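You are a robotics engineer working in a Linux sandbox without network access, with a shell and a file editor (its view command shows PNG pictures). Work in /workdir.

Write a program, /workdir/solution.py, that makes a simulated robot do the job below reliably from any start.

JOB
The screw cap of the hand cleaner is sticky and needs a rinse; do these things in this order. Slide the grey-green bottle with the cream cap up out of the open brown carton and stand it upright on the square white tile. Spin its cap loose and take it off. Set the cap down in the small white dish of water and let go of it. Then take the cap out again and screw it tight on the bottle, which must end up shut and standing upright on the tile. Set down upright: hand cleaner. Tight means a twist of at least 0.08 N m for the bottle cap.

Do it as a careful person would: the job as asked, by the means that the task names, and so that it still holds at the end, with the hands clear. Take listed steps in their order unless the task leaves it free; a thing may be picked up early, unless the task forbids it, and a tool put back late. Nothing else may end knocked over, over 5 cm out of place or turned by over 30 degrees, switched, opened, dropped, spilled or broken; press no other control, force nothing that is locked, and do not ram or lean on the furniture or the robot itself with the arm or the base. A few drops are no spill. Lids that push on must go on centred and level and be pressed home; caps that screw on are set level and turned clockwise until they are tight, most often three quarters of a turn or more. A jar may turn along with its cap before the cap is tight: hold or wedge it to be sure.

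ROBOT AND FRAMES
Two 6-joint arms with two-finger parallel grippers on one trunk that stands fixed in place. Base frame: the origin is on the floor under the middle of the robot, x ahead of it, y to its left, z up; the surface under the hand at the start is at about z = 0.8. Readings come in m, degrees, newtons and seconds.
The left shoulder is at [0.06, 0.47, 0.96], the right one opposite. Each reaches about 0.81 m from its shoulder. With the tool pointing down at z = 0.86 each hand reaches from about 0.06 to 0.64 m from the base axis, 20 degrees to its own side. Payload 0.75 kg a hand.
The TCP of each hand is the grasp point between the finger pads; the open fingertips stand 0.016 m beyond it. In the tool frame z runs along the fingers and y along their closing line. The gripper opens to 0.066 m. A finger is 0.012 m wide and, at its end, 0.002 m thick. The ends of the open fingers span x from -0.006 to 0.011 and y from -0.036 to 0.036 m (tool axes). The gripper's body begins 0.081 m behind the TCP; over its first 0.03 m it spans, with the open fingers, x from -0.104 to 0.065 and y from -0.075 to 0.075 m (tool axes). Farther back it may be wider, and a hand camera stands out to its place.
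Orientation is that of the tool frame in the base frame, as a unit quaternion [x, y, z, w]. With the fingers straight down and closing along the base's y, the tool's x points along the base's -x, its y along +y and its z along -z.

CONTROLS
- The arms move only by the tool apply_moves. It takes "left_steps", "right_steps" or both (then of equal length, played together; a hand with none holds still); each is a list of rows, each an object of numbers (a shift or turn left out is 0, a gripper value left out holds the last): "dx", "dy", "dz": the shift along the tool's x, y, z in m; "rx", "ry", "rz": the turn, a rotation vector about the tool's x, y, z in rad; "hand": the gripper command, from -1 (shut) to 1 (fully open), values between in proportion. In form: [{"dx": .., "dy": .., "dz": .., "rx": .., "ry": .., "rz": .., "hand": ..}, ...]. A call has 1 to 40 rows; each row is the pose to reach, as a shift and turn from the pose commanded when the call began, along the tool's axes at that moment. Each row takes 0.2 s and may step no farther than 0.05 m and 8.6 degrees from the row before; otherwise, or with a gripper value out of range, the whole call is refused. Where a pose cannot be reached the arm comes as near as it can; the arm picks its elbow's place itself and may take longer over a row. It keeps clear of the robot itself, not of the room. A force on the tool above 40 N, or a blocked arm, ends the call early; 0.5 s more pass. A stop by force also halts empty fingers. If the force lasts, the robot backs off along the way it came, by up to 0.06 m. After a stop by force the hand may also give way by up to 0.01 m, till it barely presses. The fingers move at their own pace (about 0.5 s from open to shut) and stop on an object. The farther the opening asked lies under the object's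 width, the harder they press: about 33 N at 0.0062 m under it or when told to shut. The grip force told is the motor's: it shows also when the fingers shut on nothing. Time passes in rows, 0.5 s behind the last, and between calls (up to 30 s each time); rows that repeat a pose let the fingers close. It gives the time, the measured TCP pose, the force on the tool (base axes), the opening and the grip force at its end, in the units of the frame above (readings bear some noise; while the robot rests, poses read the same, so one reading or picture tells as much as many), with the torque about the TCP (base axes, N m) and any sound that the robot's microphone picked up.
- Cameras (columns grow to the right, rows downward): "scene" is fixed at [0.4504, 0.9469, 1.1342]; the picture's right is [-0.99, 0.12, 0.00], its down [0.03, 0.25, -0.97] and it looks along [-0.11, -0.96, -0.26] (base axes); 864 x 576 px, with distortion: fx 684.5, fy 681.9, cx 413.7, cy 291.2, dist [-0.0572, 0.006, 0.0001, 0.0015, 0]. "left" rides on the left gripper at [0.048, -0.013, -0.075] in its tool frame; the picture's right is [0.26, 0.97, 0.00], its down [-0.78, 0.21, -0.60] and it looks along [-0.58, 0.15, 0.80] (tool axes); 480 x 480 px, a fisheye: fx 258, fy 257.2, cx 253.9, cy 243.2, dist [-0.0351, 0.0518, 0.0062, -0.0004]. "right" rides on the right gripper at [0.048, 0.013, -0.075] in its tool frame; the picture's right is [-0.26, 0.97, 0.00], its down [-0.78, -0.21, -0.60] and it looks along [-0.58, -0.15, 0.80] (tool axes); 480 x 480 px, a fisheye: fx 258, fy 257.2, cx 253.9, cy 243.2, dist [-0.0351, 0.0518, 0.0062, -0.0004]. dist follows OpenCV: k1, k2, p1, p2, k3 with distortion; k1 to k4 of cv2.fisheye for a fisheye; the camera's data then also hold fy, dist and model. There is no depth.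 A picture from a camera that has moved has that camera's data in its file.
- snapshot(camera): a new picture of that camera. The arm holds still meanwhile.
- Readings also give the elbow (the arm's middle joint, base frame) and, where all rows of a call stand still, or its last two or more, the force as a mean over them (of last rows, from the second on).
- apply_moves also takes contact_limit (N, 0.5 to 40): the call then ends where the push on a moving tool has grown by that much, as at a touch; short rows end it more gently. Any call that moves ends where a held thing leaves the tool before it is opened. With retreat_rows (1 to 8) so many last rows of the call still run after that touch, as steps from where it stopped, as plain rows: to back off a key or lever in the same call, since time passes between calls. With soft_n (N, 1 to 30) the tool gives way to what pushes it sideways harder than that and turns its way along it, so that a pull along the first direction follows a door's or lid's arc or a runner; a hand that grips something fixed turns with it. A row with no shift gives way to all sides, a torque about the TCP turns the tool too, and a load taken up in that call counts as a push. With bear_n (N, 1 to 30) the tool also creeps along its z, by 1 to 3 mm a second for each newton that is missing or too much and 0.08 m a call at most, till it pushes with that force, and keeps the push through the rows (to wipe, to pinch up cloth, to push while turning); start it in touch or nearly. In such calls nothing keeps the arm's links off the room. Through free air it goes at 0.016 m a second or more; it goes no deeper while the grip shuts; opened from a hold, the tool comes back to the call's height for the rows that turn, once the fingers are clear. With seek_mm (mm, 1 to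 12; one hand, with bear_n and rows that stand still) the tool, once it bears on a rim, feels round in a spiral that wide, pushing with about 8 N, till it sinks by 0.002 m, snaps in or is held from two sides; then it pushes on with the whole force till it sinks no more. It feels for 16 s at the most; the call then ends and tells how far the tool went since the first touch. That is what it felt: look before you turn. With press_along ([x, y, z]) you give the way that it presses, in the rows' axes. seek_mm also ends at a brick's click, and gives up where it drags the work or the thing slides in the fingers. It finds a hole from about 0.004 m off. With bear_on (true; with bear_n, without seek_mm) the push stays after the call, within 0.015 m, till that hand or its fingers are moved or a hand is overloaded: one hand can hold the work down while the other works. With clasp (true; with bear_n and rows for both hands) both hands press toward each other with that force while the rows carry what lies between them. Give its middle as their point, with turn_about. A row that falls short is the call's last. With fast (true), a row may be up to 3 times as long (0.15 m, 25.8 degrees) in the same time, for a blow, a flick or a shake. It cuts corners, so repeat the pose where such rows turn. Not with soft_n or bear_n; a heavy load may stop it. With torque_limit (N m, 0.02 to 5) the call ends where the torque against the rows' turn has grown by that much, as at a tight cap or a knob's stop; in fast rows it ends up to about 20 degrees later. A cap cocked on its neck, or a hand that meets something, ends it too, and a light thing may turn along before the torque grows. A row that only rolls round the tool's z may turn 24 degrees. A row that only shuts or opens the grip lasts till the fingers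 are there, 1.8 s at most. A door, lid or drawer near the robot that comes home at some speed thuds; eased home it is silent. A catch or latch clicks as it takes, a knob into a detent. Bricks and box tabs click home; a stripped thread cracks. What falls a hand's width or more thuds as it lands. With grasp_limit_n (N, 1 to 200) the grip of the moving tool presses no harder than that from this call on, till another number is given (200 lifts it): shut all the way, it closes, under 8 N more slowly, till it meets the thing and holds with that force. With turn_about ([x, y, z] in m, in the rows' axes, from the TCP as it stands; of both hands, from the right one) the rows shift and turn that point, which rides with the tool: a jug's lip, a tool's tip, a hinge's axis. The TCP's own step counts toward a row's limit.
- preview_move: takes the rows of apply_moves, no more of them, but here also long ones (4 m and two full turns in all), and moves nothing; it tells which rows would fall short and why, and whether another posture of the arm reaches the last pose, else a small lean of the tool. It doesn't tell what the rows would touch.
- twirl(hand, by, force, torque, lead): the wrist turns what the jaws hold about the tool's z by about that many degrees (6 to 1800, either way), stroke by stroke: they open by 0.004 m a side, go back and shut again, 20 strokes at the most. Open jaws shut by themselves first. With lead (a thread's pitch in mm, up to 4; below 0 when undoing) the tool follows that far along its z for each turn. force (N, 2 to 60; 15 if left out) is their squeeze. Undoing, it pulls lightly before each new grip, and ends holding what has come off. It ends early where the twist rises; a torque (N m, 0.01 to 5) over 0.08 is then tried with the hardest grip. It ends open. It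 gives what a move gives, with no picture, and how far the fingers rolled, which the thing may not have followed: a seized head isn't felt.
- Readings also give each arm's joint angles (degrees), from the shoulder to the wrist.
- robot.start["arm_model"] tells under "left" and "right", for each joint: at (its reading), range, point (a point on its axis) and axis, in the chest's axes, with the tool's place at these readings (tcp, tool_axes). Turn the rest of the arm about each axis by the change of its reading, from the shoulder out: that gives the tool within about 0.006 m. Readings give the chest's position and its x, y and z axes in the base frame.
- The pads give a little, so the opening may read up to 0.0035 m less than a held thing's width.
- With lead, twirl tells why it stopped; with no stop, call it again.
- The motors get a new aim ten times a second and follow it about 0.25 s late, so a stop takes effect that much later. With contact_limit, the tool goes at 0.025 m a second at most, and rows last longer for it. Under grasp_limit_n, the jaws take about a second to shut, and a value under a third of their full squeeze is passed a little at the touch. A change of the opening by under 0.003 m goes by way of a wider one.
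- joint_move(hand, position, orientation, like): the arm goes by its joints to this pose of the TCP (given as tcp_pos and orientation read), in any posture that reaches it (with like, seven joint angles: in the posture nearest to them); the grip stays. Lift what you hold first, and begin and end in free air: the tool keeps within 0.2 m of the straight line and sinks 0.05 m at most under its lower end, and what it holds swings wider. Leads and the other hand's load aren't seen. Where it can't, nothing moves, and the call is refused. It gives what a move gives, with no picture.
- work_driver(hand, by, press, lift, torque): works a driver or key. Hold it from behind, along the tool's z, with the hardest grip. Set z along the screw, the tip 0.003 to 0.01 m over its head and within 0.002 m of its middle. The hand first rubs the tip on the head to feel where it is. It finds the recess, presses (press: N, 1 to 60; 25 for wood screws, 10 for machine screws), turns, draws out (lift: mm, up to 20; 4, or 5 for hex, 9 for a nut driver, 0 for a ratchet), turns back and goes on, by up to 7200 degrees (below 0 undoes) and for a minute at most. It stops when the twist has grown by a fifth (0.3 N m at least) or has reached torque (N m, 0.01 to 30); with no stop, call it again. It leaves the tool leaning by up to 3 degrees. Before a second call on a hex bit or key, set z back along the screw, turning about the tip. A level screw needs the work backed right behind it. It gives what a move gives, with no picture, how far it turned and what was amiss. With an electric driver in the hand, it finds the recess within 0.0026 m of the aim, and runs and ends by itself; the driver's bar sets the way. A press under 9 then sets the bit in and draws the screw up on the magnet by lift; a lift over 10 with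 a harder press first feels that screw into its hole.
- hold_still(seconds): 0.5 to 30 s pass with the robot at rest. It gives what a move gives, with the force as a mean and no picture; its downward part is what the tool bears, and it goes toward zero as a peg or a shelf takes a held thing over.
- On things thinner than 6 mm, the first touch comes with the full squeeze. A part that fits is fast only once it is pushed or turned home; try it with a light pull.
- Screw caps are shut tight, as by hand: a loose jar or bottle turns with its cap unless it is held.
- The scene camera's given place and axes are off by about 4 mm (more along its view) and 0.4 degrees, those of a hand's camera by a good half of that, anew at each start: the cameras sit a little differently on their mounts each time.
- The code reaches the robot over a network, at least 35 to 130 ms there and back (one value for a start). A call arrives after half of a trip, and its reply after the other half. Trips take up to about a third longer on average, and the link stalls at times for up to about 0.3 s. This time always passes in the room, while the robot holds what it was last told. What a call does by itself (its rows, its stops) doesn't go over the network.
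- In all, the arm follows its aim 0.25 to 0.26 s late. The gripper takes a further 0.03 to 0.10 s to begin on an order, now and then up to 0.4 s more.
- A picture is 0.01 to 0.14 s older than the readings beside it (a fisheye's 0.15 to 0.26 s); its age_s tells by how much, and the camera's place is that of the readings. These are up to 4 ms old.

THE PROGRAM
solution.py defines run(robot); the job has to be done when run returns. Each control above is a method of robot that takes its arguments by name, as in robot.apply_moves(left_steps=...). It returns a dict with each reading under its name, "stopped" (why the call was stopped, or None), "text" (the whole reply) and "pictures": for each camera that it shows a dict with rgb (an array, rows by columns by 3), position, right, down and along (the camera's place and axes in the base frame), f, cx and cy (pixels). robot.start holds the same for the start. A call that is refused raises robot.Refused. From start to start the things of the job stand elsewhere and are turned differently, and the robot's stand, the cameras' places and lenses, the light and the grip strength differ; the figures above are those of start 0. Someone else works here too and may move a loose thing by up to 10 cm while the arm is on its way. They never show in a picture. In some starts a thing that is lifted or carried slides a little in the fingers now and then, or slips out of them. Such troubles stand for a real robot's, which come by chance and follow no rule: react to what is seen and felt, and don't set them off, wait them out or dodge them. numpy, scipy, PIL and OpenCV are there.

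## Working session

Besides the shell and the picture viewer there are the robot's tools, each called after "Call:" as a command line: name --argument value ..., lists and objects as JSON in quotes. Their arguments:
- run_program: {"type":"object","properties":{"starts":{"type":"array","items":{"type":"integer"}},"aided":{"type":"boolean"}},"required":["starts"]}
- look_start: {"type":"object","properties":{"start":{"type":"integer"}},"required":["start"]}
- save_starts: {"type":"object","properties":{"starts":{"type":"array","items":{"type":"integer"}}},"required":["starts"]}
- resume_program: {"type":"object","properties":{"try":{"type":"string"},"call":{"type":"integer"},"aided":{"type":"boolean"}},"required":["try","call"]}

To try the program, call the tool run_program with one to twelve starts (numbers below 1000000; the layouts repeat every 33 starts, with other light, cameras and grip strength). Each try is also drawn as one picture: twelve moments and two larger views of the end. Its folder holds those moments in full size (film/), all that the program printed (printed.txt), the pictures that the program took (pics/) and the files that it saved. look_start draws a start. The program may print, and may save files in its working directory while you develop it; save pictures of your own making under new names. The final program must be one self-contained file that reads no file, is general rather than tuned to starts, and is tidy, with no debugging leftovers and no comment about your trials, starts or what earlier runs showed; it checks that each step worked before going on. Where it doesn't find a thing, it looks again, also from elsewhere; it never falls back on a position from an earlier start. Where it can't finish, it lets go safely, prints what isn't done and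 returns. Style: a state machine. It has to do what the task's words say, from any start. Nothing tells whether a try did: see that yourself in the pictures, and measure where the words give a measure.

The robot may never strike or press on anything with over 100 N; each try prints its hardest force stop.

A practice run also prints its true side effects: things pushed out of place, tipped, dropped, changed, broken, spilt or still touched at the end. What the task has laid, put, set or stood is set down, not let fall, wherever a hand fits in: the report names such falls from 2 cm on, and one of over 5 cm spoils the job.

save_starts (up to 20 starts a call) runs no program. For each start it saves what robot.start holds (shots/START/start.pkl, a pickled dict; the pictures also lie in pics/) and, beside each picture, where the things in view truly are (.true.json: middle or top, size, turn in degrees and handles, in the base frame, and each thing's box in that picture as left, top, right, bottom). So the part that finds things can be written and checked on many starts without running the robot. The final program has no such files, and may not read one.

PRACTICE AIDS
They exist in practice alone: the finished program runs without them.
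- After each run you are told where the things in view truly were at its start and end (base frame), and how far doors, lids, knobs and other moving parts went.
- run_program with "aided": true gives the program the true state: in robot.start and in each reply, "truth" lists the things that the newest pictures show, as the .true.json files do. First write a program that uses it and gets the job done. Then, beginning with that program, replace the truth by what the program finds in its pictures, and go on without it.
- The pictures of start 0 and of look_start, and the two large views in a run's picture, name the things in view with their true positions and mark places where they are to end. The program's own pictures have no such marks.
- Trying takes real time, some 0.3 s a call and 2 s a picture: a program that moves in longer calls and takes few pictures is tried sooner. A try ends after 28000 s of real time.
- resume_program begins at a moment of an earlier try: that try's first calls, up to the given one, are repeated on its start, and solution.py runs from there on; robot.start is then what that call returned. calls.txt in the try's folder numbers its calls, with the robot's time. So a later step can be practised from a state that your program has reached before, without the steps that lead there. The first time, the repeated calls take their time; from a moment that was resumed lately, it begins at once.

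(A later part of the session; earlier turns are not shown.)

View /workdir/v/m0.jpg

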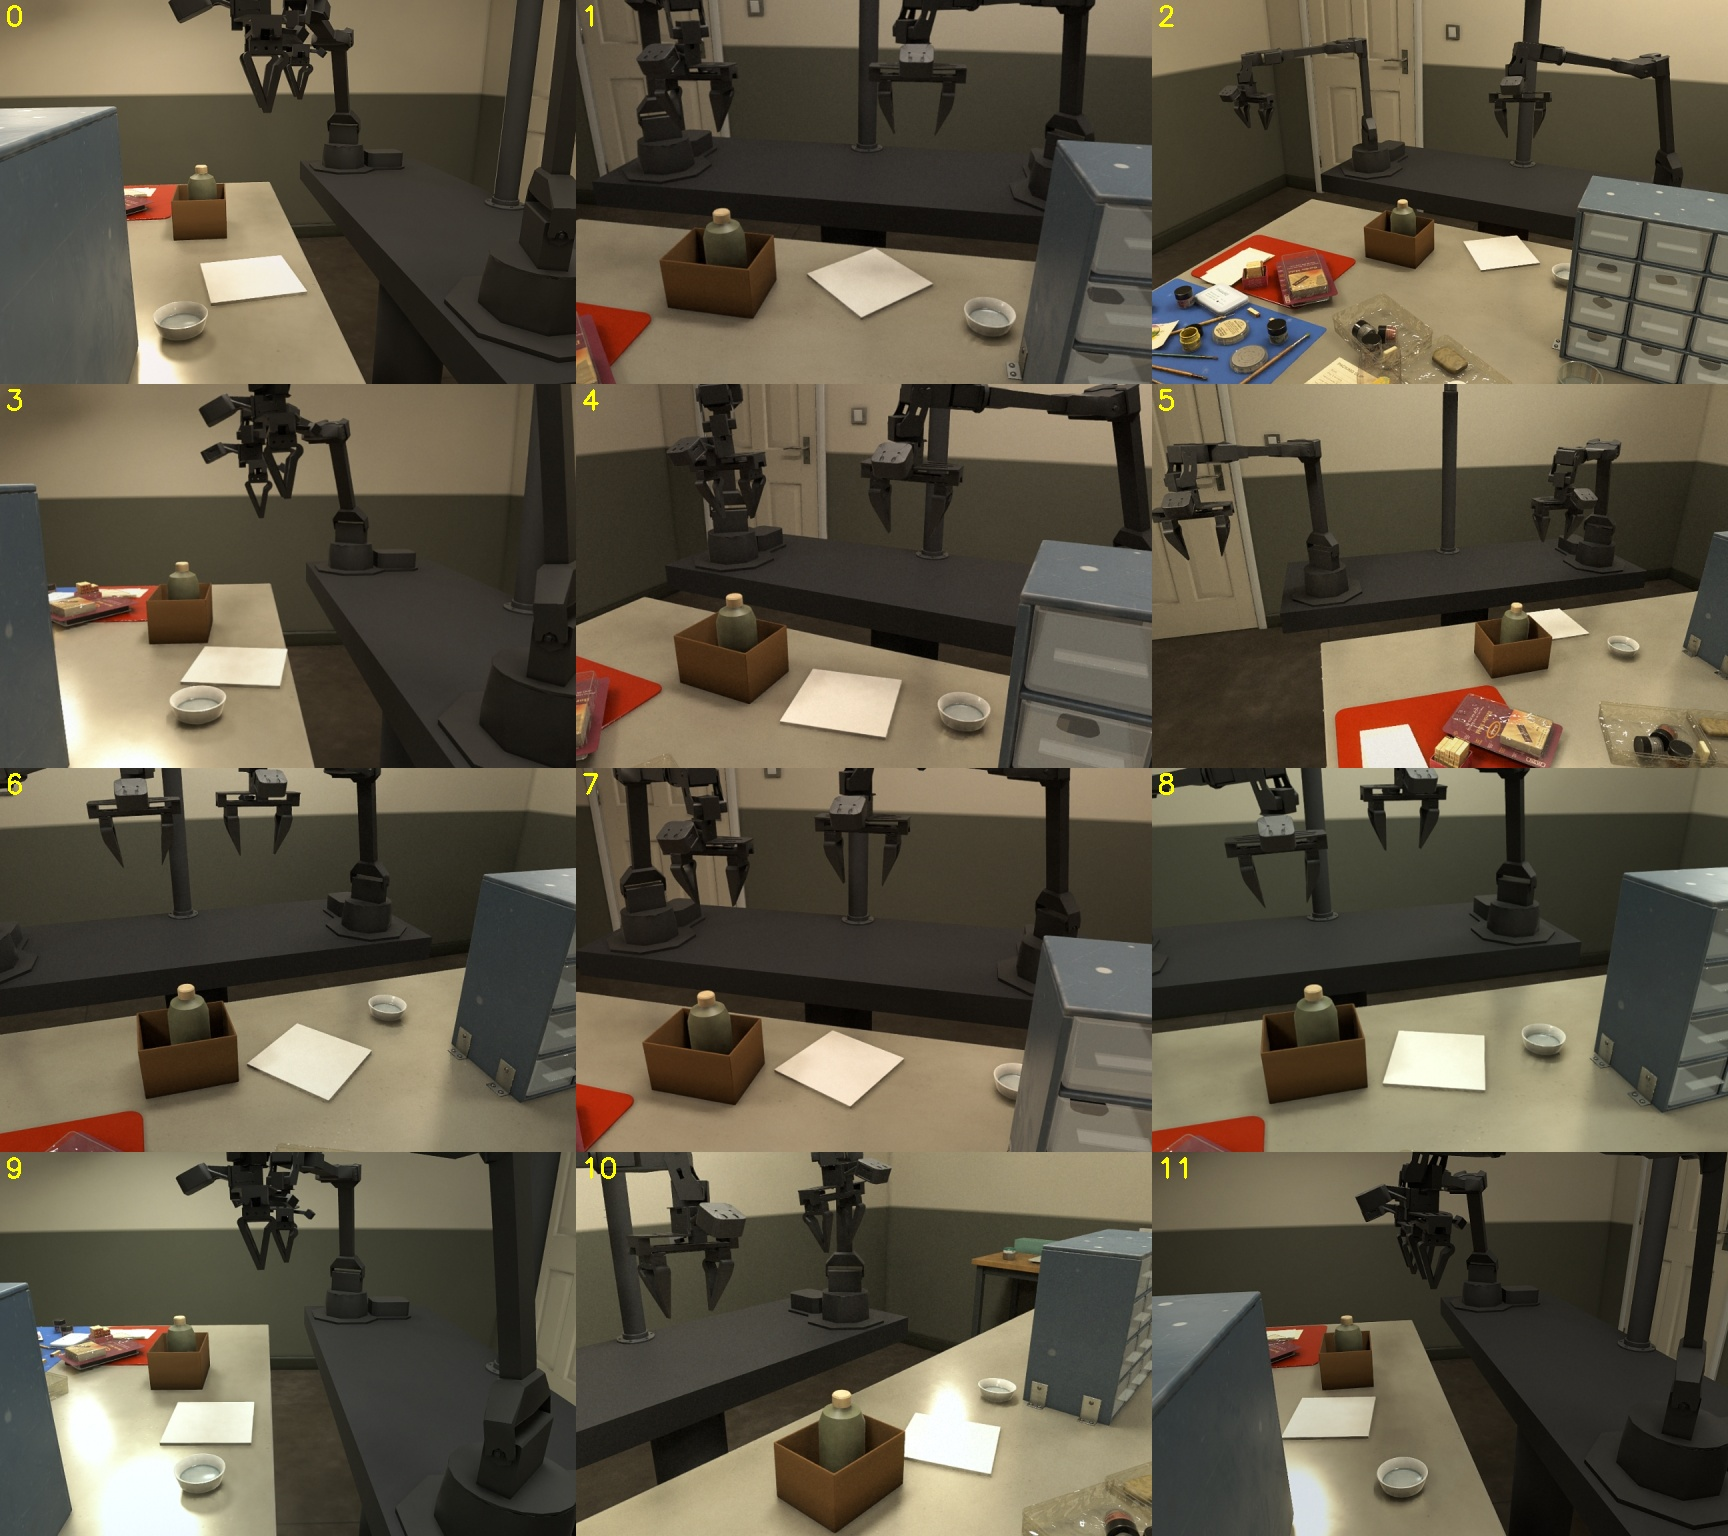

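View /workdir/v/m1.jpg

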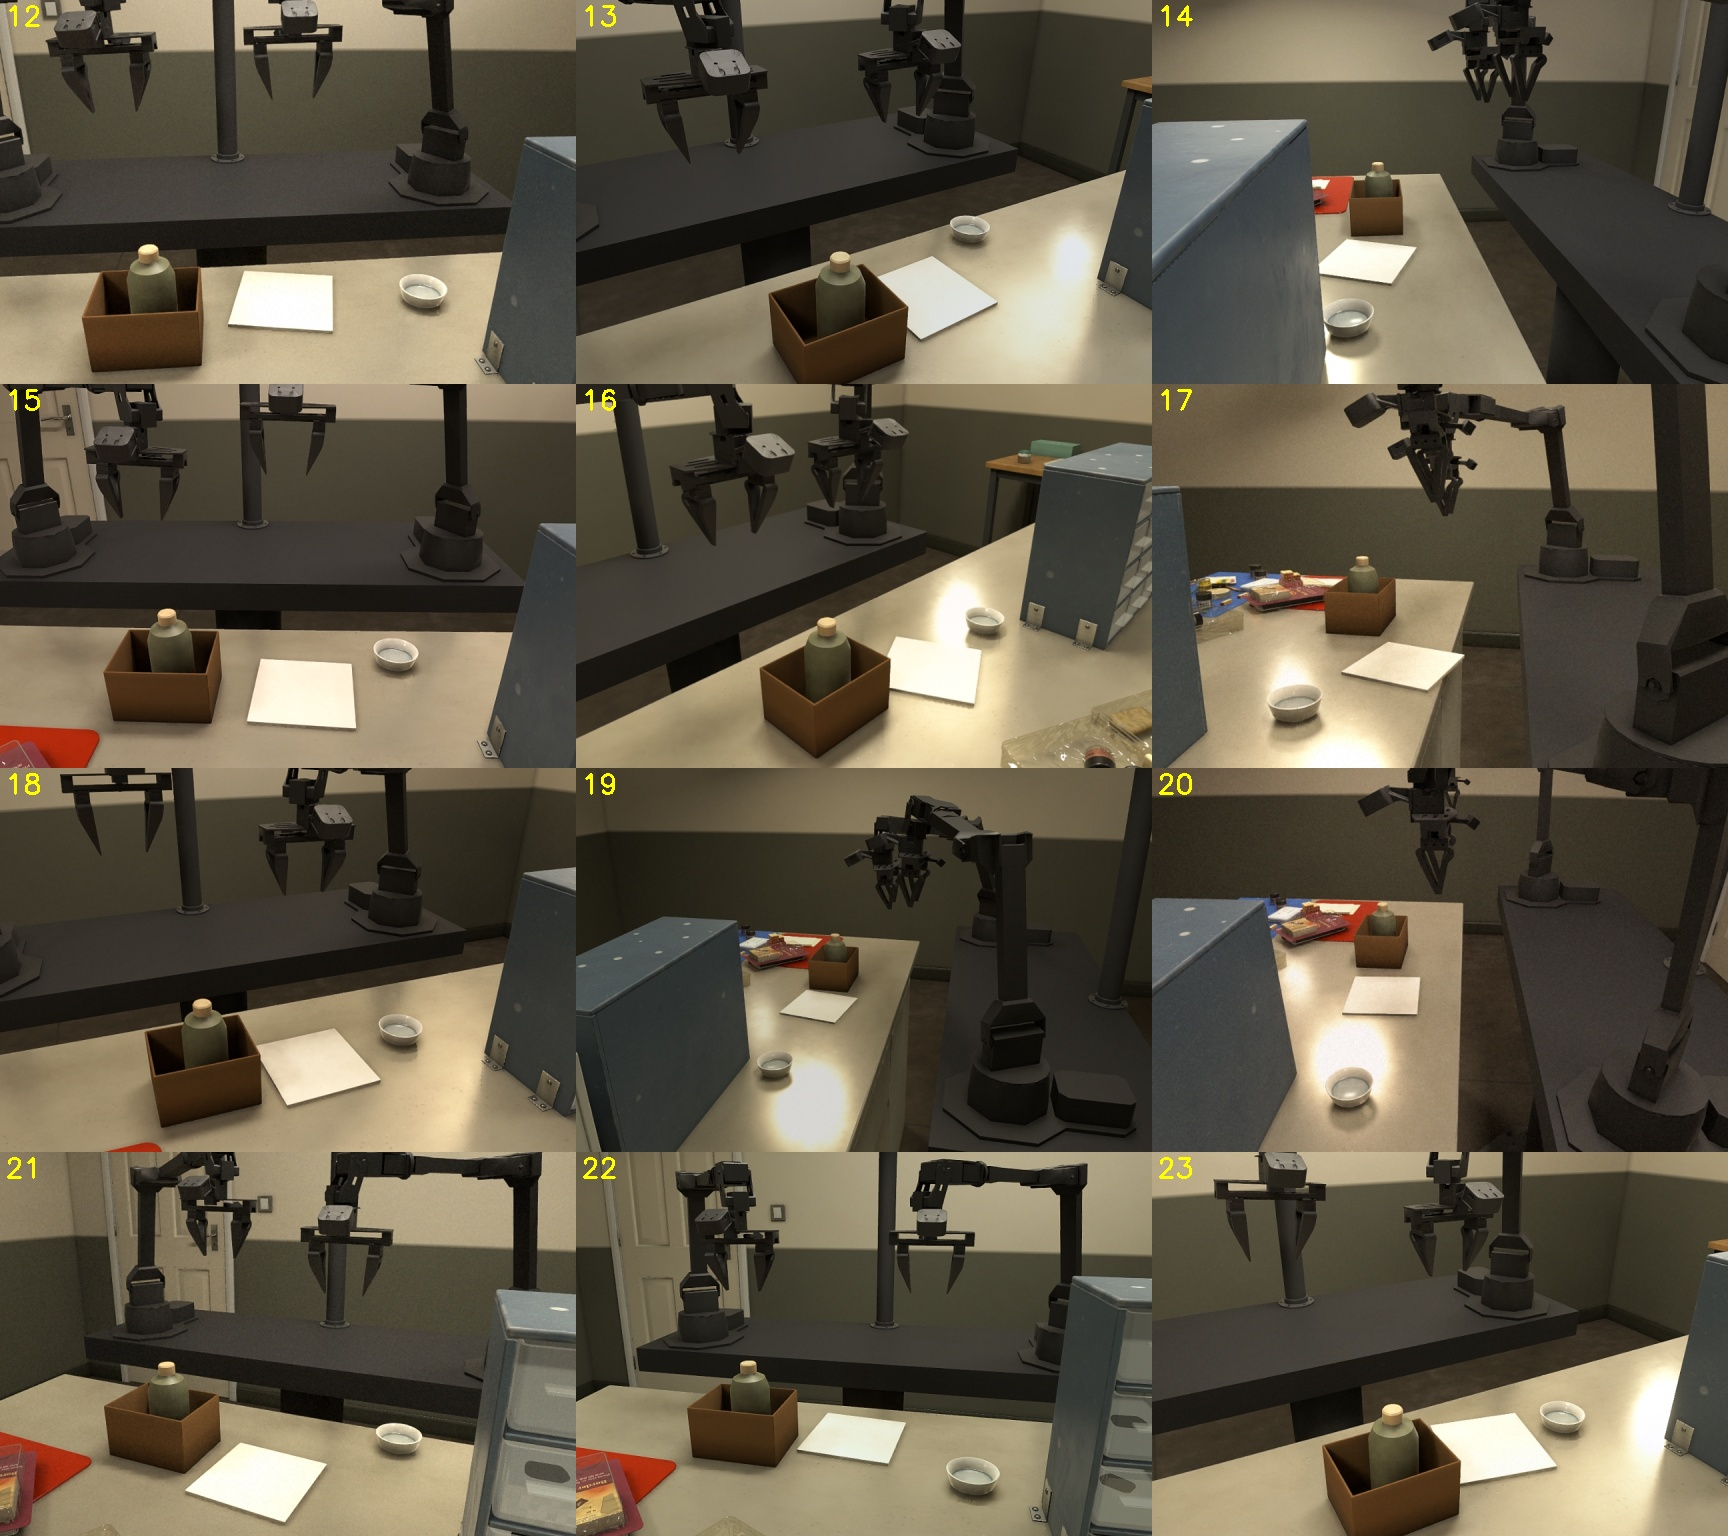

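View /workdir/v/m2.jpg

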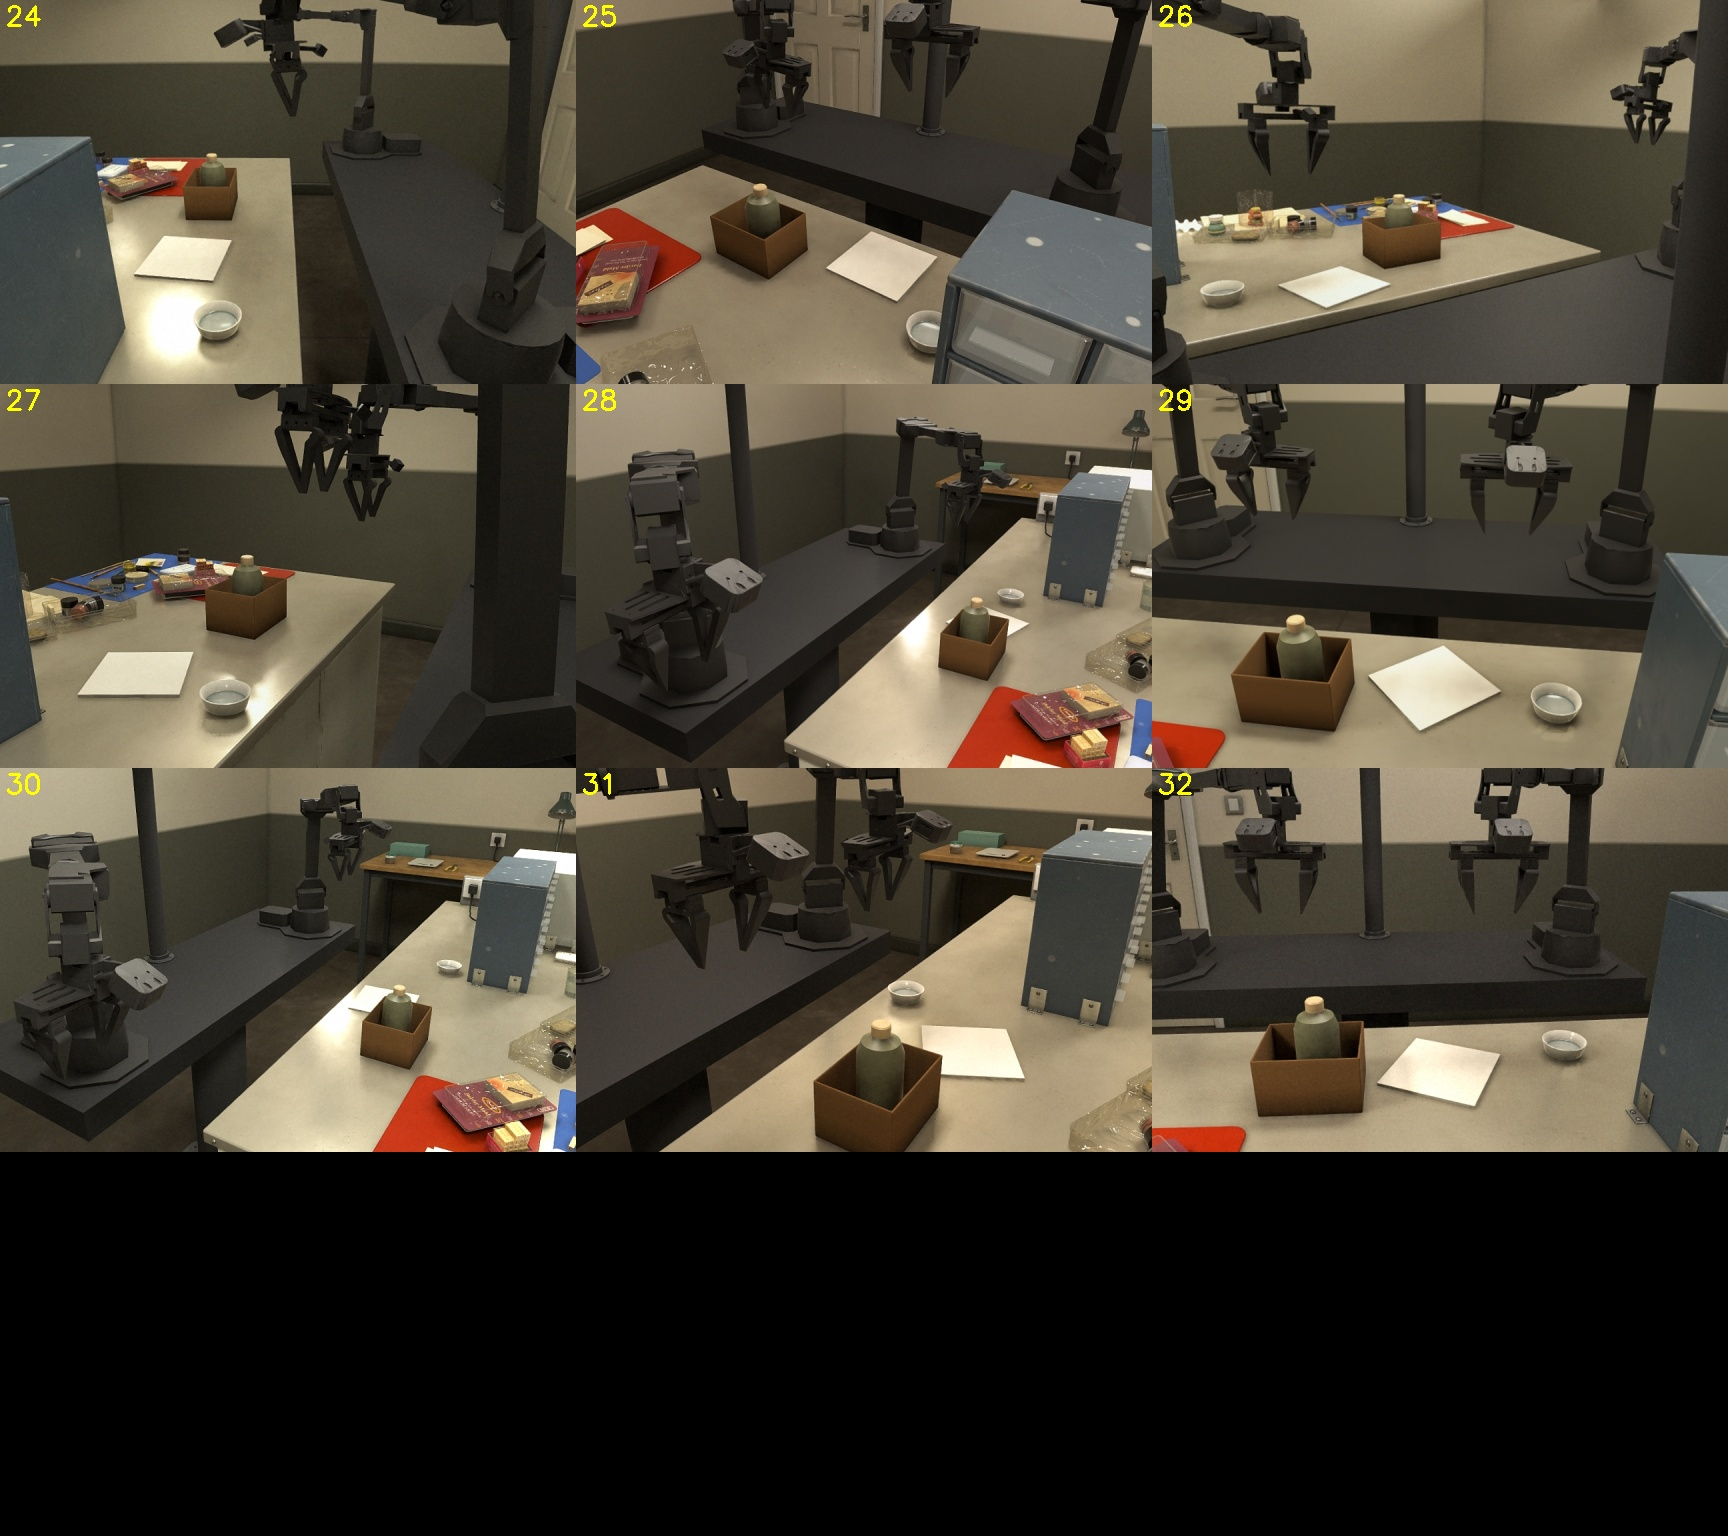

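```bash
cd /workdir; cat > zoom.py <<'E'
import pickle,numpy as np,cv2,json
def load(s): return pickle.load(open(f'shots/{s}/start.pkl','rb'))
def truth(s,c): return {t['name']:t for t in json.load(open(f'shots/{s}/pics/000_{c}.true.json'))['things'] if 'box' in t}
ims=[]
for s,n,r in [(31,'hand cleaner bottle',70),(13,'hand cleaner bottle',70),(29,'mixing dish',50)]:
    d=load(s); b=truth(s,'scene')[n]['box']; cx,cy=(b[0]+b[2])//2,(b[1]+b[3])//2-8
    im=cv2.getRectSubPix(d['pictures']['scene']['rgb'],(2*r,2*r),(cx,cy))
    ims.append(cv2.resize(im,(480,480),interpolation=cv2.INTER_CUBIC))
ims2=[load(s)['pictures'][c]['rgb'] for s,c in [(13,'left'),(1,'right'),(29,'left')]]
cv2.imwrite('v/z.jpg',np.vstack([np.hstack(ims),np.hstack(ims2)])[:,:,::-1])
E
python3 zoom.py
```

```text
(no output)
```

View /workdir/v/z.jpg

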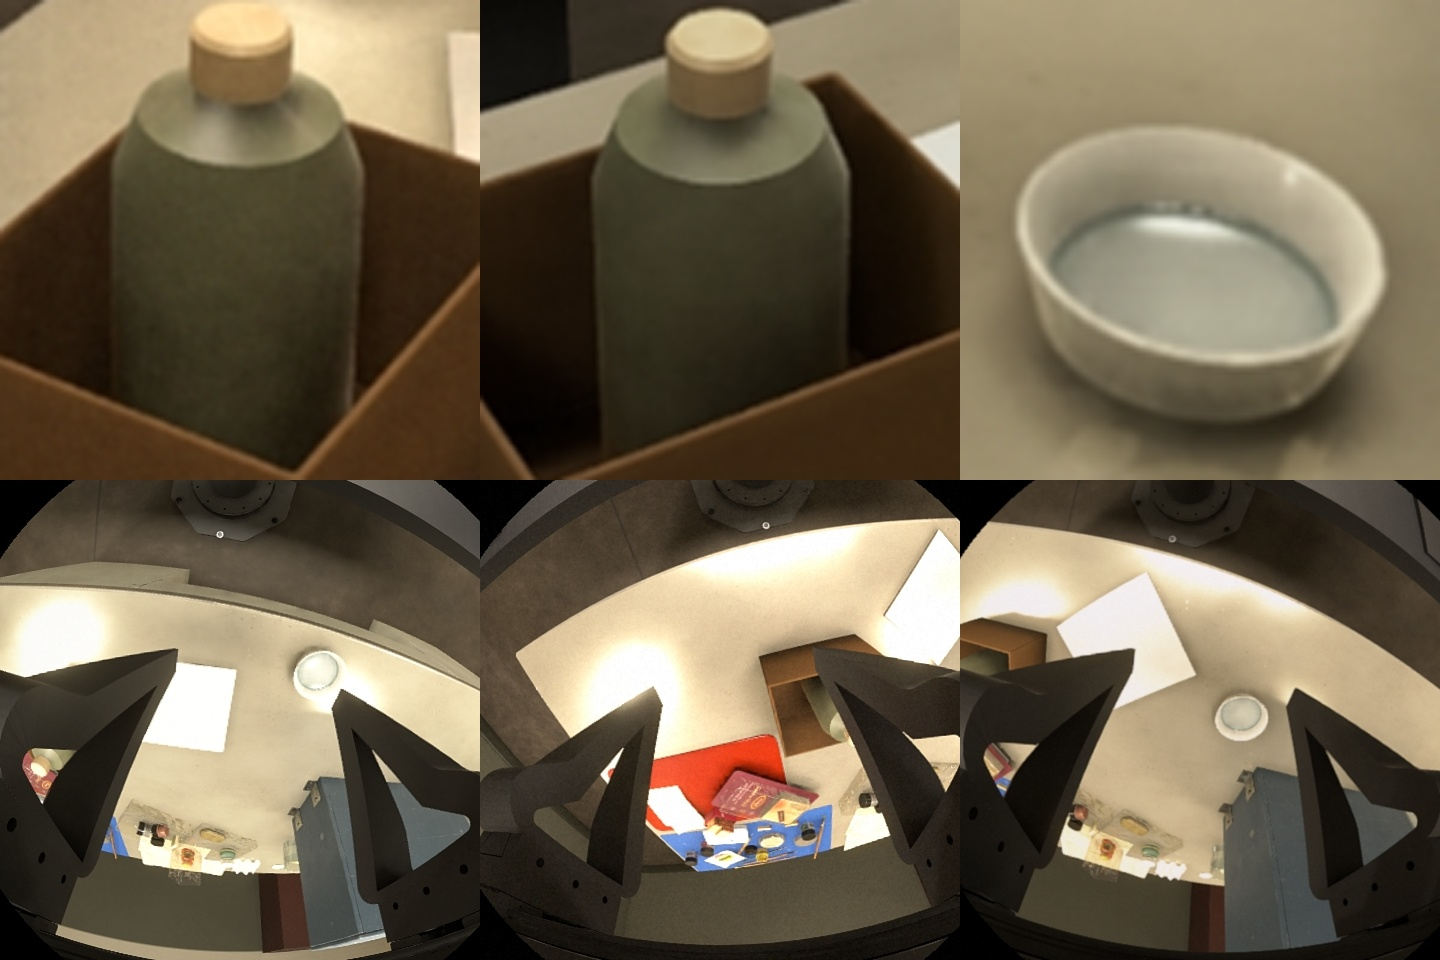

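```bash
mkdir -p /workdir/dev; cd /workdir; cat > dev/base.py <<'E'
import pickle, time
import numpy as np, cv2
from scipy.spatial.transform import Rotation as Rot

SHOULDER = {"left": np.array([0.06, 0.47, 0.96]), "right": np.array([0.06, -0.47, 0.96])}

def tool_axes(azimuth, lean, roll=0.0):
    """Tool frame: pointing down, leaned outward along the azimuth, rolled about its own z (degrees)."""
    down = np.diag([-1.0, 1.0, -1.0])
    return (Rot.from_euler("z", azimuth, degrees=True) * Rot.from_euler("y", -lean, degrees=True)).as_matrix() @ down @ Rot.from_euler("z", roll, degrees=True).as_matrix()

def azimuth_to(hand, p):
    d = np.asarray(p)[:2] - SHOULDER[hand][:2]
    return np.degrees(np.arctan2(d[1], d[0]))

class Bot:
    def __init__(s, robot):
        s.r = robot; s.last = robot.start; s.log = []; s.keep('start', robot.start)
    def keep(s, tag, rep):
        s.last = rep; s.log.append((tag, rep)); return rep
    def save(s):
        pickle.dump(s.log, open('log.pkl', 'wb'))
    def pos(s, h): return np.array(s.last[h + '_tcp_pos'])
    def R(s, h): return Rot.from_quat(s.last[h + '_orientation']).as_matrix()
    def rows(s, h, p, R, step=0.03, turn=6.0, hand=None):
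        R0 = s.R(h); d = R0.T @ (np.asarray(p) - s.pos(h)); w = Rot.from_matrix(R0.T @ R).as_rotvec()
        n = int(max(1, np.ceil(np.linalg.norm(d) / step), np.ceil(np.degrees(np.linalg.norm(w)) / turn)))
        out = []
        for k in range(1, n + 1):
            r = dict(zip(('dx', 'dy', 'dz', 'rx', 'ry', 'rz'), map(float, np.r_[d, w] * k / n)))
            if hand is not None: r['hand'] = hand
            out.append(r)
        return out
    def show(s, tag, h, p=None, R=None):
        l = s.last
        e = '' if p is None else f" err {np.round((s.pos(h)-p)*1000,1)} {np.round(np.degrees(Rot.from_matrix(s.R(h)@R.T).as_rotvec()),1)}"
        print(f"[{len(s.log)-1}] t={l['time']} {tag} {h} p={l[h+'_tcp_pos']}{e} F={l[h+'_wrist_force']} T={l[h+'_ft_torque']} w={l[h+'_width']} g={l[h+'_grip_force']} q={l[h+'_joint angles']} stop={l['stopped']} pics={list(l.get('pictures',{}))}")
    def go(s, h, p, R, tag='go', step=0.03, turn=6.0, hand=None, **kw):
        s.keep(tag, s.r.apply_moves(**{h + '_steps': s.rows(h, p, R, step, turn, hand)}, **kw)); s.show(tag, h, p, R)
    def settle(s, h, p, R, n=3, tol=0.001, **kw):
        for i in range(n):
            s.go(h, p, R, **kw)
            if np.linalg.norm(s.pos(h) - p) < tol: break
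    def grip(s, h, v, **kw):
        s.keep('grip', s.r.apply_moves(**{h + '_steps': [{'hand': v}] * 3}, **kw)); s.show('grip', h)
    def snap(s, c, tag='snap'):
        rep = s.r.snapshot(camera=c); s.log.append((tag, {**s.last, **rep})); return rep
def thing(rep, name):
    for t in rep['truth']:
        if t['name'] == name and 'centre' in t: return t
E
cat > dev/e1.py <<'E'
def run(robot):
    b = Bot(robot)
    try:
        print(robot.start['truth'])
        tile = np.array(thing(robot.start, 'baking tile')['centre']); cap = np.array(thing(robot.start, 'bottle cap')['centre'])
        h = 'left'
        p = tile + [0, 0, 0.2]
        R = tool_axes(azimuth_to(h, p), 0)
        b.settle(h, p, R, n=4)
        print(b.last['text']); print(b.last.keys())
        r = b.snap('left'); print(r['text'], r.keys())
        for dz in (-0.05, 0.02):
            p = p + [0, 0, dz]; b.settle(h, p, R, n=3); b.snap('left')
        for roll in (-60, 60, 0):
            R = tool_axes(azimuth_to(h, p), 0, roll); b.settle(h, p, R, n=1); b.snap('left')
        for v in (0, -1, 1):
            b.grip(h, v); b.snap('left')
        b.snap('scene')
        for lean in (30, 60):
            p = tile + [0.02, -0.03, 0.16]
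            R = tool_axes(azimuth_to(h, p), lean); b.settle(h, p, R, n=3); b.snap('left'); b.snap('scene')
        p = np.array([0.36, 0.3, 1.05]); b.go(h, p, tool_axes(azimuth_to(h, p), 0))
        h = 'right'
        p = np.array([0.36, 0.02, 1.02]); b.go(h, p, tool_axes(azimuth_to(h, p), 45))
        for lean in (45, 65):
            p = tile + [0, 0, 0.1]
            R = tool_axes(azimuth_to(h, p), lean); b.settle(h, p, R, n=3); b.snap('right'); b.snap('scene')
    finally:
        b.save()
E
cat dev/base.py dev/e1.py > solution.py
```

```text
(no output)
```

Call:
run_program --starts '[1]' --aided true

```text
start 1: the program ran to its end; ended at 42 s after 45 calls; force stops 0; side effects: none; picture: runs/003_start1/film.png
truly, at the start (base frame, m): hand cleaner bottle middle [0.495, -0.112, 0.869], turned 66.0 degrees; baking tile top [0.421, 0.102, 0.805], turned -132.0 degrees; bottle cap middle [0.495, -0.112, 0.936], turned 66.0 degrees; mixing dish top [0.507, 0.289, 0.804], turned -39.0 degrees; open carton middle [0.5, -0.12, 0.842], turned 90.0 degrees; baking tile middle [0.421, 0.102, 0.803], turned -132.0 degrees; mixing dish middle [0.507, 0.289, 0.813], turned -39.0 degrees; top left small parts cabinet drawer middle [0.65, 0.38, 1.048], slid to 0.0 (shut 0.0, open 0.125); second left small parts cabinet drawer middle [0.65, 0.38, 0.975], slid to 0.0 (shut 0.0, open 0.125); marbled clay charm middle [0.649, 0.38, 0.96], turned 180.0 degrees; third left small parts cabinet drawer middle [0.65, 0.38, 0.902], slid to 0.0 (shut 0.0, open 0.125); clay mould pack middle [0.724, -0.242, 0.824], turned -43.0 degrees; marbled clay charm middle [0.649, 0.38, 0.887], turned 140.0 degrees; melamine board middle [0.692, -0.363, 0.802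], turned 89.0 degrees
truly, at the end (base frame, m): hand cleaner bottle middle [0.495, -0.112, 0.869], turned 66.0 degrees; baking tile top [0.421, 0.102, 0.805], turned -132.0 degrees; bottle cap middle [0.495, -0.112, 0.936], turned 66.0 degrees; mixing dish top [0.507, 0.289, 0.804], turned -39.0 degrees; baking tile middle [0.421, 0.102, 0.803], turned -132.0 degrees; mixing dish middle [0.507, 0.289, 0.813], turned -39.0 degrees; open carton middle [0.5, -0.12, 0.842], turned 90.0 degrees; top left small parts cabinet drawer middle [0.65, 0.38, 1.048], slid to 0.0 (shut 0.0, open 0.125); second left small parts cabinet drawer middle [0.65, 0.38, 0.975], slid to 0.0 (shut 0.0, open 0.125); marbled clay charm middle [0.649, 0.38, 0.96], turned 180.0 degrees; third left small parts cabinet drawer middle [0.65, 0.38, 0.902], slid to 0.0 (shut 0.0, open 0.125); marbled clay charm middle [0.649, 0.38, 0.887], turned 140.0 degrees; copper mica jar middle [0.818, 0.026, 0.819], turned 25.0 degrees; clear plastic box middle [0.811, 0.006, 0.818], turned 64.0 degrees; clay block middle [0.822, 0.151, 0.808], turned 65.0 degrees; copper mica jar lid middle [0.823, 0.015, 0.819], turned 25.0 degrees
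truly, parts that move: top left small parts cabinet drawer slides from 0 (shut) to 125 (open) mm: 0 at the start, 0 to 0 on the way, 0 at the end; second left small parts cabinet drawer slides from 0 (shut) to 125 (open) mm: 0 at the start, 0 to 0 on the way, 0 at the end; third left small parts cabinet drawer slides from 0 (shut) to 125 (open) mm: 0 at the start, 0 to 0 on the way, 0 at the end
0.0 q=[46.1, 21.0, 0.0, 84.5, -0.7, 45.0, 0.5] stop=None pics=[]
[26] t=25.5 go left p=[0.4415, 0.0723, 0.9633] err [0.5 0.3 0.3] [-0.2 -0.3  0.1] F=[14.6, -14.7, 0.7] T=[0.31, 0.16, 0.0] w=0.0655 g=0.1 q=[46.3, 20.9, 0.0, 85.3, -0.3, 43.6, 0.4] stop=None pics=[]
[29] t=27.5 go left p=[0.44, 0.0688, 0.9649] err [-1.  -3.2  1.9] [-0.2  0.2 -0.2] F=[9.9, -11.1, -3.1] T=[0.27, 0.23, 0.0] w=0.0655 g=0.0 q=[46.5, 14.5, 0.0, 110.2, -1.2, -4.7, 1.4] stop=None pics=[]
[30] t=28.8 go left p=[0.4416, 0.0724, 0.9637] err [0.6 0.4 0.7] [-0.  -0.3 -0.1] F=[9.3, -9.1, -3.6] T=[0.06, -0.01, -0.01] w=0.0655 g=0.0 q=[46.1, 14.4, 0.0, 110.7, -1.4, -5.4, 1.0] stop=None pics=[]
[31] t=29.6 go left p=[0.4419, 0.0729, 0.9638] err [0.9 0.9 0.8] [-0.1 -0.2  0.2] F=[8.7, -7.8, -4.6] T=[-0.02, -0.06, -0.03] w=0.0655 g=0.1 q=[46.1, 14.4, 0.0, 110.7, 0.5, -5.4, -0.5] stop=None pics=[]
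[34] t=32.5 go left p=[0.3571, 0.2994, 1.0502] err [-2.9 -0.6  0.2] [-1.2  0.1 -0.4] F=[-3.0, 1.1, -8.0] T=[-0.21, -0.13, 0.05] w=0.0655 g=0.1 q=[29.2, -3.5, 0.0, 96.0, 1.1, 87.1, -0.8] stop=None pics=[]
[35] t=35.8 go right p=[0.3616, 0.015, 1.0221] err [ 1.6 -5.   2.1] [-0.3 -0.2 -0.7] F=[-5.7, -10.7, -0.8] T=[-0.37, 0.2, -0.04] w=0.066 g=0.0 q=[58.3, 15.7, 0.0, 87.5, -0.9, 32.0, 0.8] stop=None pics=[]
[36] t=37.5 go right p=[0.416, 0.1052, 0.9002] err [-5.   3.2 -2.8] [-0.4  0.1  1. ] F=[-13.5, -20.5, 0.9] T=[-0.46, 0.18, 0.04] w=0.066 g=0.0 q=[58.2, 43.9, 0.0, 64.1, 0.5, 27.5, -0.9] stop=None pics=[]
[37] t=38.3 go right p=[0.4214, 0.1048, 0.9025] err [ 0.4  2.8 -0.5] [ 0.1 -0.1 -0. ] F=[-9.3, -13.3, 2.2] T=[-0.35, 0.32, -0.01] w=0.066 g=0.1 q=[57.9, 44.1, 0.0, 63.5, -0.3, 27.3, 0.4] stop=None pics=[]
[38] t=39.1 go right p=[0.4231, 0.1041, 0.9022] err [ 2.1  2.1 -0.8] [ 0.2 -0.2 -0.2] F=[6.7, 11.9, 3.1] T=[-0.45, 0.25, 0.03] w=0.066 g=0.1 q=[57.7, 44.1, 0.0, 63.7, -0.4, 26.9, 0.5] stop=None pics=[]
[41] t=40.7 go right p=[0.4221, 0.0991, 0.8838] err [  1.1  -2.9 -19.2] [-1.7  1.  -0.2] F=[12.7, 18.2, -6.1] T=[-0.3, 0.1, 0.05] w=0.066 g=0.1 q=[57.5, 42.6, 0.0, 81.0, 0.3, -6.4, -0.3] stop=None pics=[]
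[42] t=41.5 go right p=[0.4215, 0.1004, 0.9022] err [ 0.5 -1.6 -0.8] [ 0.1 -0.1  0.3] F=[12.1, 17.2, -7.0] T=[-0.39, 0.16, 0.04] w=0.066 g=0.1 q=[57.5, 40.8, 0.0, 81.7, -2.7, -7.6, 2.5] stop=None pics=[]
[43] t=42.3 go right p=[0.4209, 0.1009, 0.9027] err [-0.1 -1.1 -0.3] [ 0.3  0.3 -0.1] F=[3.5, 2.5, -7.8] T=[0.21, -0.21, 0.06] w=0.066 g=0.1 q=[57.6, 40.8, 0.0, 81.7, -2.1, -7.6, 2.4] stop=None pics=[]
```

```bash
cd /workdir; ls runs runs/003_start1 runs/003_start1/pics | head -50; head -c 7000 runs/003_start1/printed.txt | tail -c 5800; head -5 runs/003_start1/calls.txt
```

```text
runs:
003_start1

runs/003_start1:
calls.txt
film
film.png
log.pkl
pics
printed.txt
solution.py

runs/003_start1/pics:
000_left.json
000_left.png
000_right.json
000_right.png
000_scene.json
000_scene.png
003_left.json
003_left.png
008_left.json
008_left.png
012_left.json
012_left.png
015_left.json
015_left.png
017_left.json
017_left.png
020_left.json
020_left.png
022_left.json
022_left.png
024_left.json
024_left.png
026_left.json
026_left.png
027_scene.json
027_scene.png
030_left.json
030_left.png
031_scene.json
031_scene.png
035_left.json
035_left.png
036_scene.json
036_scene.png
043_right.json
043_right.png
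044_scene.json
8, 0.99]], 'moves': 'slides', 'axis': [1.0, 0.0, 0.0], 'now': 0.0, 'shut_open': [0.0, 0.125]}, {'name': 'marbled clay charm', 'centre': [0.649, 0.38, 0.96], 'size': [0.026, 0.034, 0.005], 'yaw': 180.0, 'tilt': 0, 'foot_top_z': [0.958, 0.963]}, {'name': 'third left small parts cabinet drawer', 'centre': [0.65, 0.38, 0.902], 'handles': [[0.733, 0.38, 0.917]], 'moves': 'slides', 'axis': [1.0, 0.0, 0.0], 'now': 0.0, 'shut_open': [0.0, 0.125]}, {'name': 'clay mould pack', 'centre': [0.724, -0.242, 0.824], 'size': [0.112, 0.19, 0.041], 'yaw': -43.0, 'tilt': 0, 'foot_top_z': [0.804, 0.845]}, {'name': 'marbled clay charm', 'centre': [0.649, 0.38, 0.887], 'size': [0.027, 0.034, 0.005], 'yaw': 140.0, 'tilt': 0, 'foot_top_z': [0.885, 0.89]}, {'name': 'melamine board', 'centre': [0.692, -0.363, 0.802], 'size': [0.335, 0.235, 0.004], 'yaw': 89.0, 'tilt': 0, 'foot_top_z': [0.8, 0.804]}]
[1] t=2.3 go left p=[0.4186, 0.1025, 1.0058] err [-2.4  0.5  2.8] [-0.  -0.1  0.2] F=[-17.8, 17.3, -7.7] T=[-0.11, -0.11, 0.03] w=0.066 g=0.1 q=[45.7, 33.4, 0.0, 51.3, 0.0, 95.3, 0.2] stop=None pics=[]
[2] t=3.1 go left p=[0.4211, 0.1029, 1.0032] err [0.1 0.9 0.2] [0. 0. 0.] F=[-15.6, 15.7, -5.2] T=[0.31, 0.19, 0.05] w=0.066 g=0.1 q=[45.5, 33.7, 0.0, 51.3, 0.0, 95.1, -0.1] stop=None pics=[]
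time: 3.1
left_tcp_pos: [0.4211, 0.1029, 1.0032]
left_orientation: [0.387, 0.922, 0.0, 0.0]
left_wrist_force: [-15.6, 15.7, -5.2]
left_ft_torque: [0.31, 0.19, 0.05]
left_width: 0.066
left_grip_force: 0.1
left_joint angles: [45.5, 33.7, 0.0, 51.3, 0.0, 95.1, -0.1]
left_elbow: [0.2109, 0.3159, 1.1767]
right_tcp_pos: [0.3629, -0.2081, 1.0419]
right_orientation: [0.0, 1.0, -0.004, -0.004]
right_wrist_force: [0.7, 1.2, 1.7]
right_ft_torque: [0.01, 0.07, 0.01]
right_width: 0.066
right_grip_force: 0.0
right_joint angles: [40.8, 8.5, 0.0, 82.7, 0.0, 89.5, 40.8]
right_elbow: [0.138, -0.402, 1.248]
left joints allow a turn about the tool's z of: [170.0, -170.0]
chest position: [-0.0001, 0.0002, 0.9602]
chest axes: [[1.0, 0.0, 0.0], [0.0, 1.0, 0.0], [0.0, 0.0, 1.0]]
dict_keys(['stopped', 'text', 'time', 'left_tcp_pos', 'left_orientation', 'left_wrist_force', 'left_ft_torque', 'left_width', 'left_grip_force', 'left_joint angles', 'left_elbow', 'right_tcp_pos', 'right_orientation', 'right_wrist_force', 'right_ft_torque', 'right_width', 'right_grip_force', 'right_joint angles', 'right_elbow', "left joints allow a turn about the tool's z of", 'chest position', 'chest axes', 'truth', 'pictures'])
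taken dict_keys(['stopped', 'text', 'taken', 'truth', 'pictures'])
[4] t=4.2 go left p=[0.424, 0.1005, 0.9581] err [ 3.  -1.5  5.1] [-0.5 -0.5 -0.1] F=[2.8, -3.4, 5.7] T=[0.25, 0.17, 0.0] w=0.066 g=0.0 q=[45.5, 33.9, 0.0, 59.5, 0.0, 85.9, -0.2] stop=None pics=[]
[5] t=5.0 go left p=[0.4212, 0.1021, 0.9512] err [ 0.2  0.1 -1.8] [-0.2  0.2  0. ] F=[2.4, -2.4, 4.9] T=[0.09, -0.02, 0.03] w=0.066 g=0.1 q=[45.4, 33.9, 0.0, 60.8, 0.2, 85.3, -0.1] stop=None pics=[]
[6] t=5.8 go left p=[0.4205, 0.1031, 0.9494] err [-0.5  1.1 -3.6] [ 0.4  0.3 -0.1] F=[-12.8, 14.0, -4.0] T=[-0.35, -0.18, -0.04] w=0.066 g=0.1 q=[45.5, 34.1, 0.0, 60.9, -0.1, 85.6, -0.1] stop=None pics=[]
[8] t=6.7 go left p=[0.4212, 0.1021, 0.9702] err [ 0.2  0.1 -2.8] [ 0.4  0.3 -0.1] F=[-15.5, 15.8, -5.8] T=[-0.16, -0.26, -0.02] w=0.066 g=0.0 q=[45.6, 34.1, 0.0, 56.9, -0.1, 89.6, -0.1] stop=None pics=[]
[9] t=7.4 go left p=[0.4219, 0.1013, 0.9703] err [ 0.9 -0.7 -2.7] [0.3 0.  0. ] F=[1.6, -0.6, 1.4] T=[0.13, 0.11, -0.04] w=0.066 g=0.1 q=[45.6, 34.1, 0.0, 56.8, -0.2, 89.3, -0.1] stop=None pics=[]
[10] t=8.2 go left p=[0.4214, 0.1016, 0.9703] err [ 0.4 -0.4 -2.7] [0.4 0.1 0. ] F=[-2.0, 3.2, -3.3] T=[-0.19, -0.25, -0.02] w=0.066 g=0.1 q=[45.6, 34.1, 0.0, 56.8, -0.2, 89.5, -0.1] stop=None pics=[]
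[12] t=10.9 go left p=[0.4196, 0.1008, 0.9672] err [-1.4 -1.2 -5.8] [ 0.2  0.6 -0.3] F=[10.5, -10.6, -0.4] T=[-0.1, -0.23, -0.02] w=0.066 g=0.0 q=[45.6, 34.1, 0.0, 57.5, 0.3, 88.9, 59.7] stop=None pics=[]
[14] t=15.6 go left p=[0.4199, 0.1021, 0.9695] err [-1.1  0.1 -3.5] [0.4 0.4 0.6] F=[4.4, -4.7, -3.5] T=[-0.01, -0.15, 0.01] w=0.066 g=0.0 q=[45.6, 33.9, 0.0, 57.4, 0.0, 89.3, -59.5] stop=None pics=[]
[16] t=18.3 go left p=[0.4216, 0.1022, 0.9726] err [ 0.6  0.2 -0.4] [-0.2 -0.1 -0.9] F=[12.5, -13.2, 0.5] T=[0.04, 0.07, -0.03] w=0.066 g=0.1 q=[45.5, 33.5, 0.0, 57.4, 0.0, 89.0, -0.9] stop=None pics=[]
[18] t=19.8 grip left p=[0.4216, 0.1023, 0.9729] F=[12.4, -12.9, 0.5] T=[0.1, -0.01, 0.0] w=0.033 g=0.0 q=[45.5, 33.5, 0.0, 57.4, 0.1, 89.0, -0.7] stop=None pics=[]
[20] t=21.2 grip left p=[0.4215, 0.1023, 0.9731] F=[17.2, -16.9, 2.9] T=[0.35, 0.15, -0.04] w=0.0 g=23.4 q=[45.5, 33.4, 0.0, 57.5, 0.1, 88.9, -0.6] stop=None pics=[]
[22] t=22.9 grip left p=[0.4215, 0.1024, 0.9733] F=[16.4, -16.4, 2.6] T=[0.31, 0.18, 0.02] w=0.0655 g=0.0 q=[45.5, 33.4, 0.0, 57.5, 0.1, 88.9, -0.6] stop=None pics=[]
[25] t=24.7 go left p=[0.443, 0.0745, 0.965] err [2.  2.5 2. ] [ 0.5 -0.   0.4] F=[14.7, -13.4, -0.2] T=[0.13, 0.23, -0.01] w=0.0655 g=0.0 q=[46.1, 21.0, 0.0, 84.5, -0.7, 45.0, 0.5] stop=None pics=[]
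[26] t=25.5 go left p=[0.4415, 0.0723, 0.9633] err [0.5 0.3 0.3] [-0.2 -0.3  0.1] F=[14.6, -14.7, 0.7] T=[0.31, 0.16, 0.0] w=0.0655 g=0.1 q=[46.3, 20.9, 0.0, 85.3, -0.3, 43.6, 0.4] stop=None pics=[]
[29] t=27.5 go left p=[0.44, 0.0688, 0.9649] err [-1.  -3.2  1.9] [-0.2  0.2 -0.2] F=[9.9, -11.1, -3.1] T=[0.27, 0.23, 0.0] w=0.0655 g=0.0 q=[46.5, 14.5, 0.0, 110.2, -1.2, -4.7, 1.4] stop=None pics=[]
[30] t=28.8 go left p=[0.4416, 0.0724, 0.9637] err [0.6 0.4 0.7] [-0.  -0.3 -0.1] F=[9.3, -9.1, -3.6] T=[0.06, -0.01, -0.01] w=0.0655 g=0.0 q=[46.1, 14.4, 0.0, 110.7, -1.4, -5.4, 1.0] stop=None pics=[]
[31] t=29.6 go left p=[0.4419, 0.0729, 0.9638] err [0.9 0.9 0.8] [-0.1 -0.2  0.2] F=[8.7, -7.8, -4.6] T=[-0.02, -0.06, -0.03] w=0.0655 g=0.1 1 2.3 s apply_moves
2 3.1 s apply_moves
3 3.2 s snapshot
4 4.2 s apply_moves
5 5.0 s apply_moves
```

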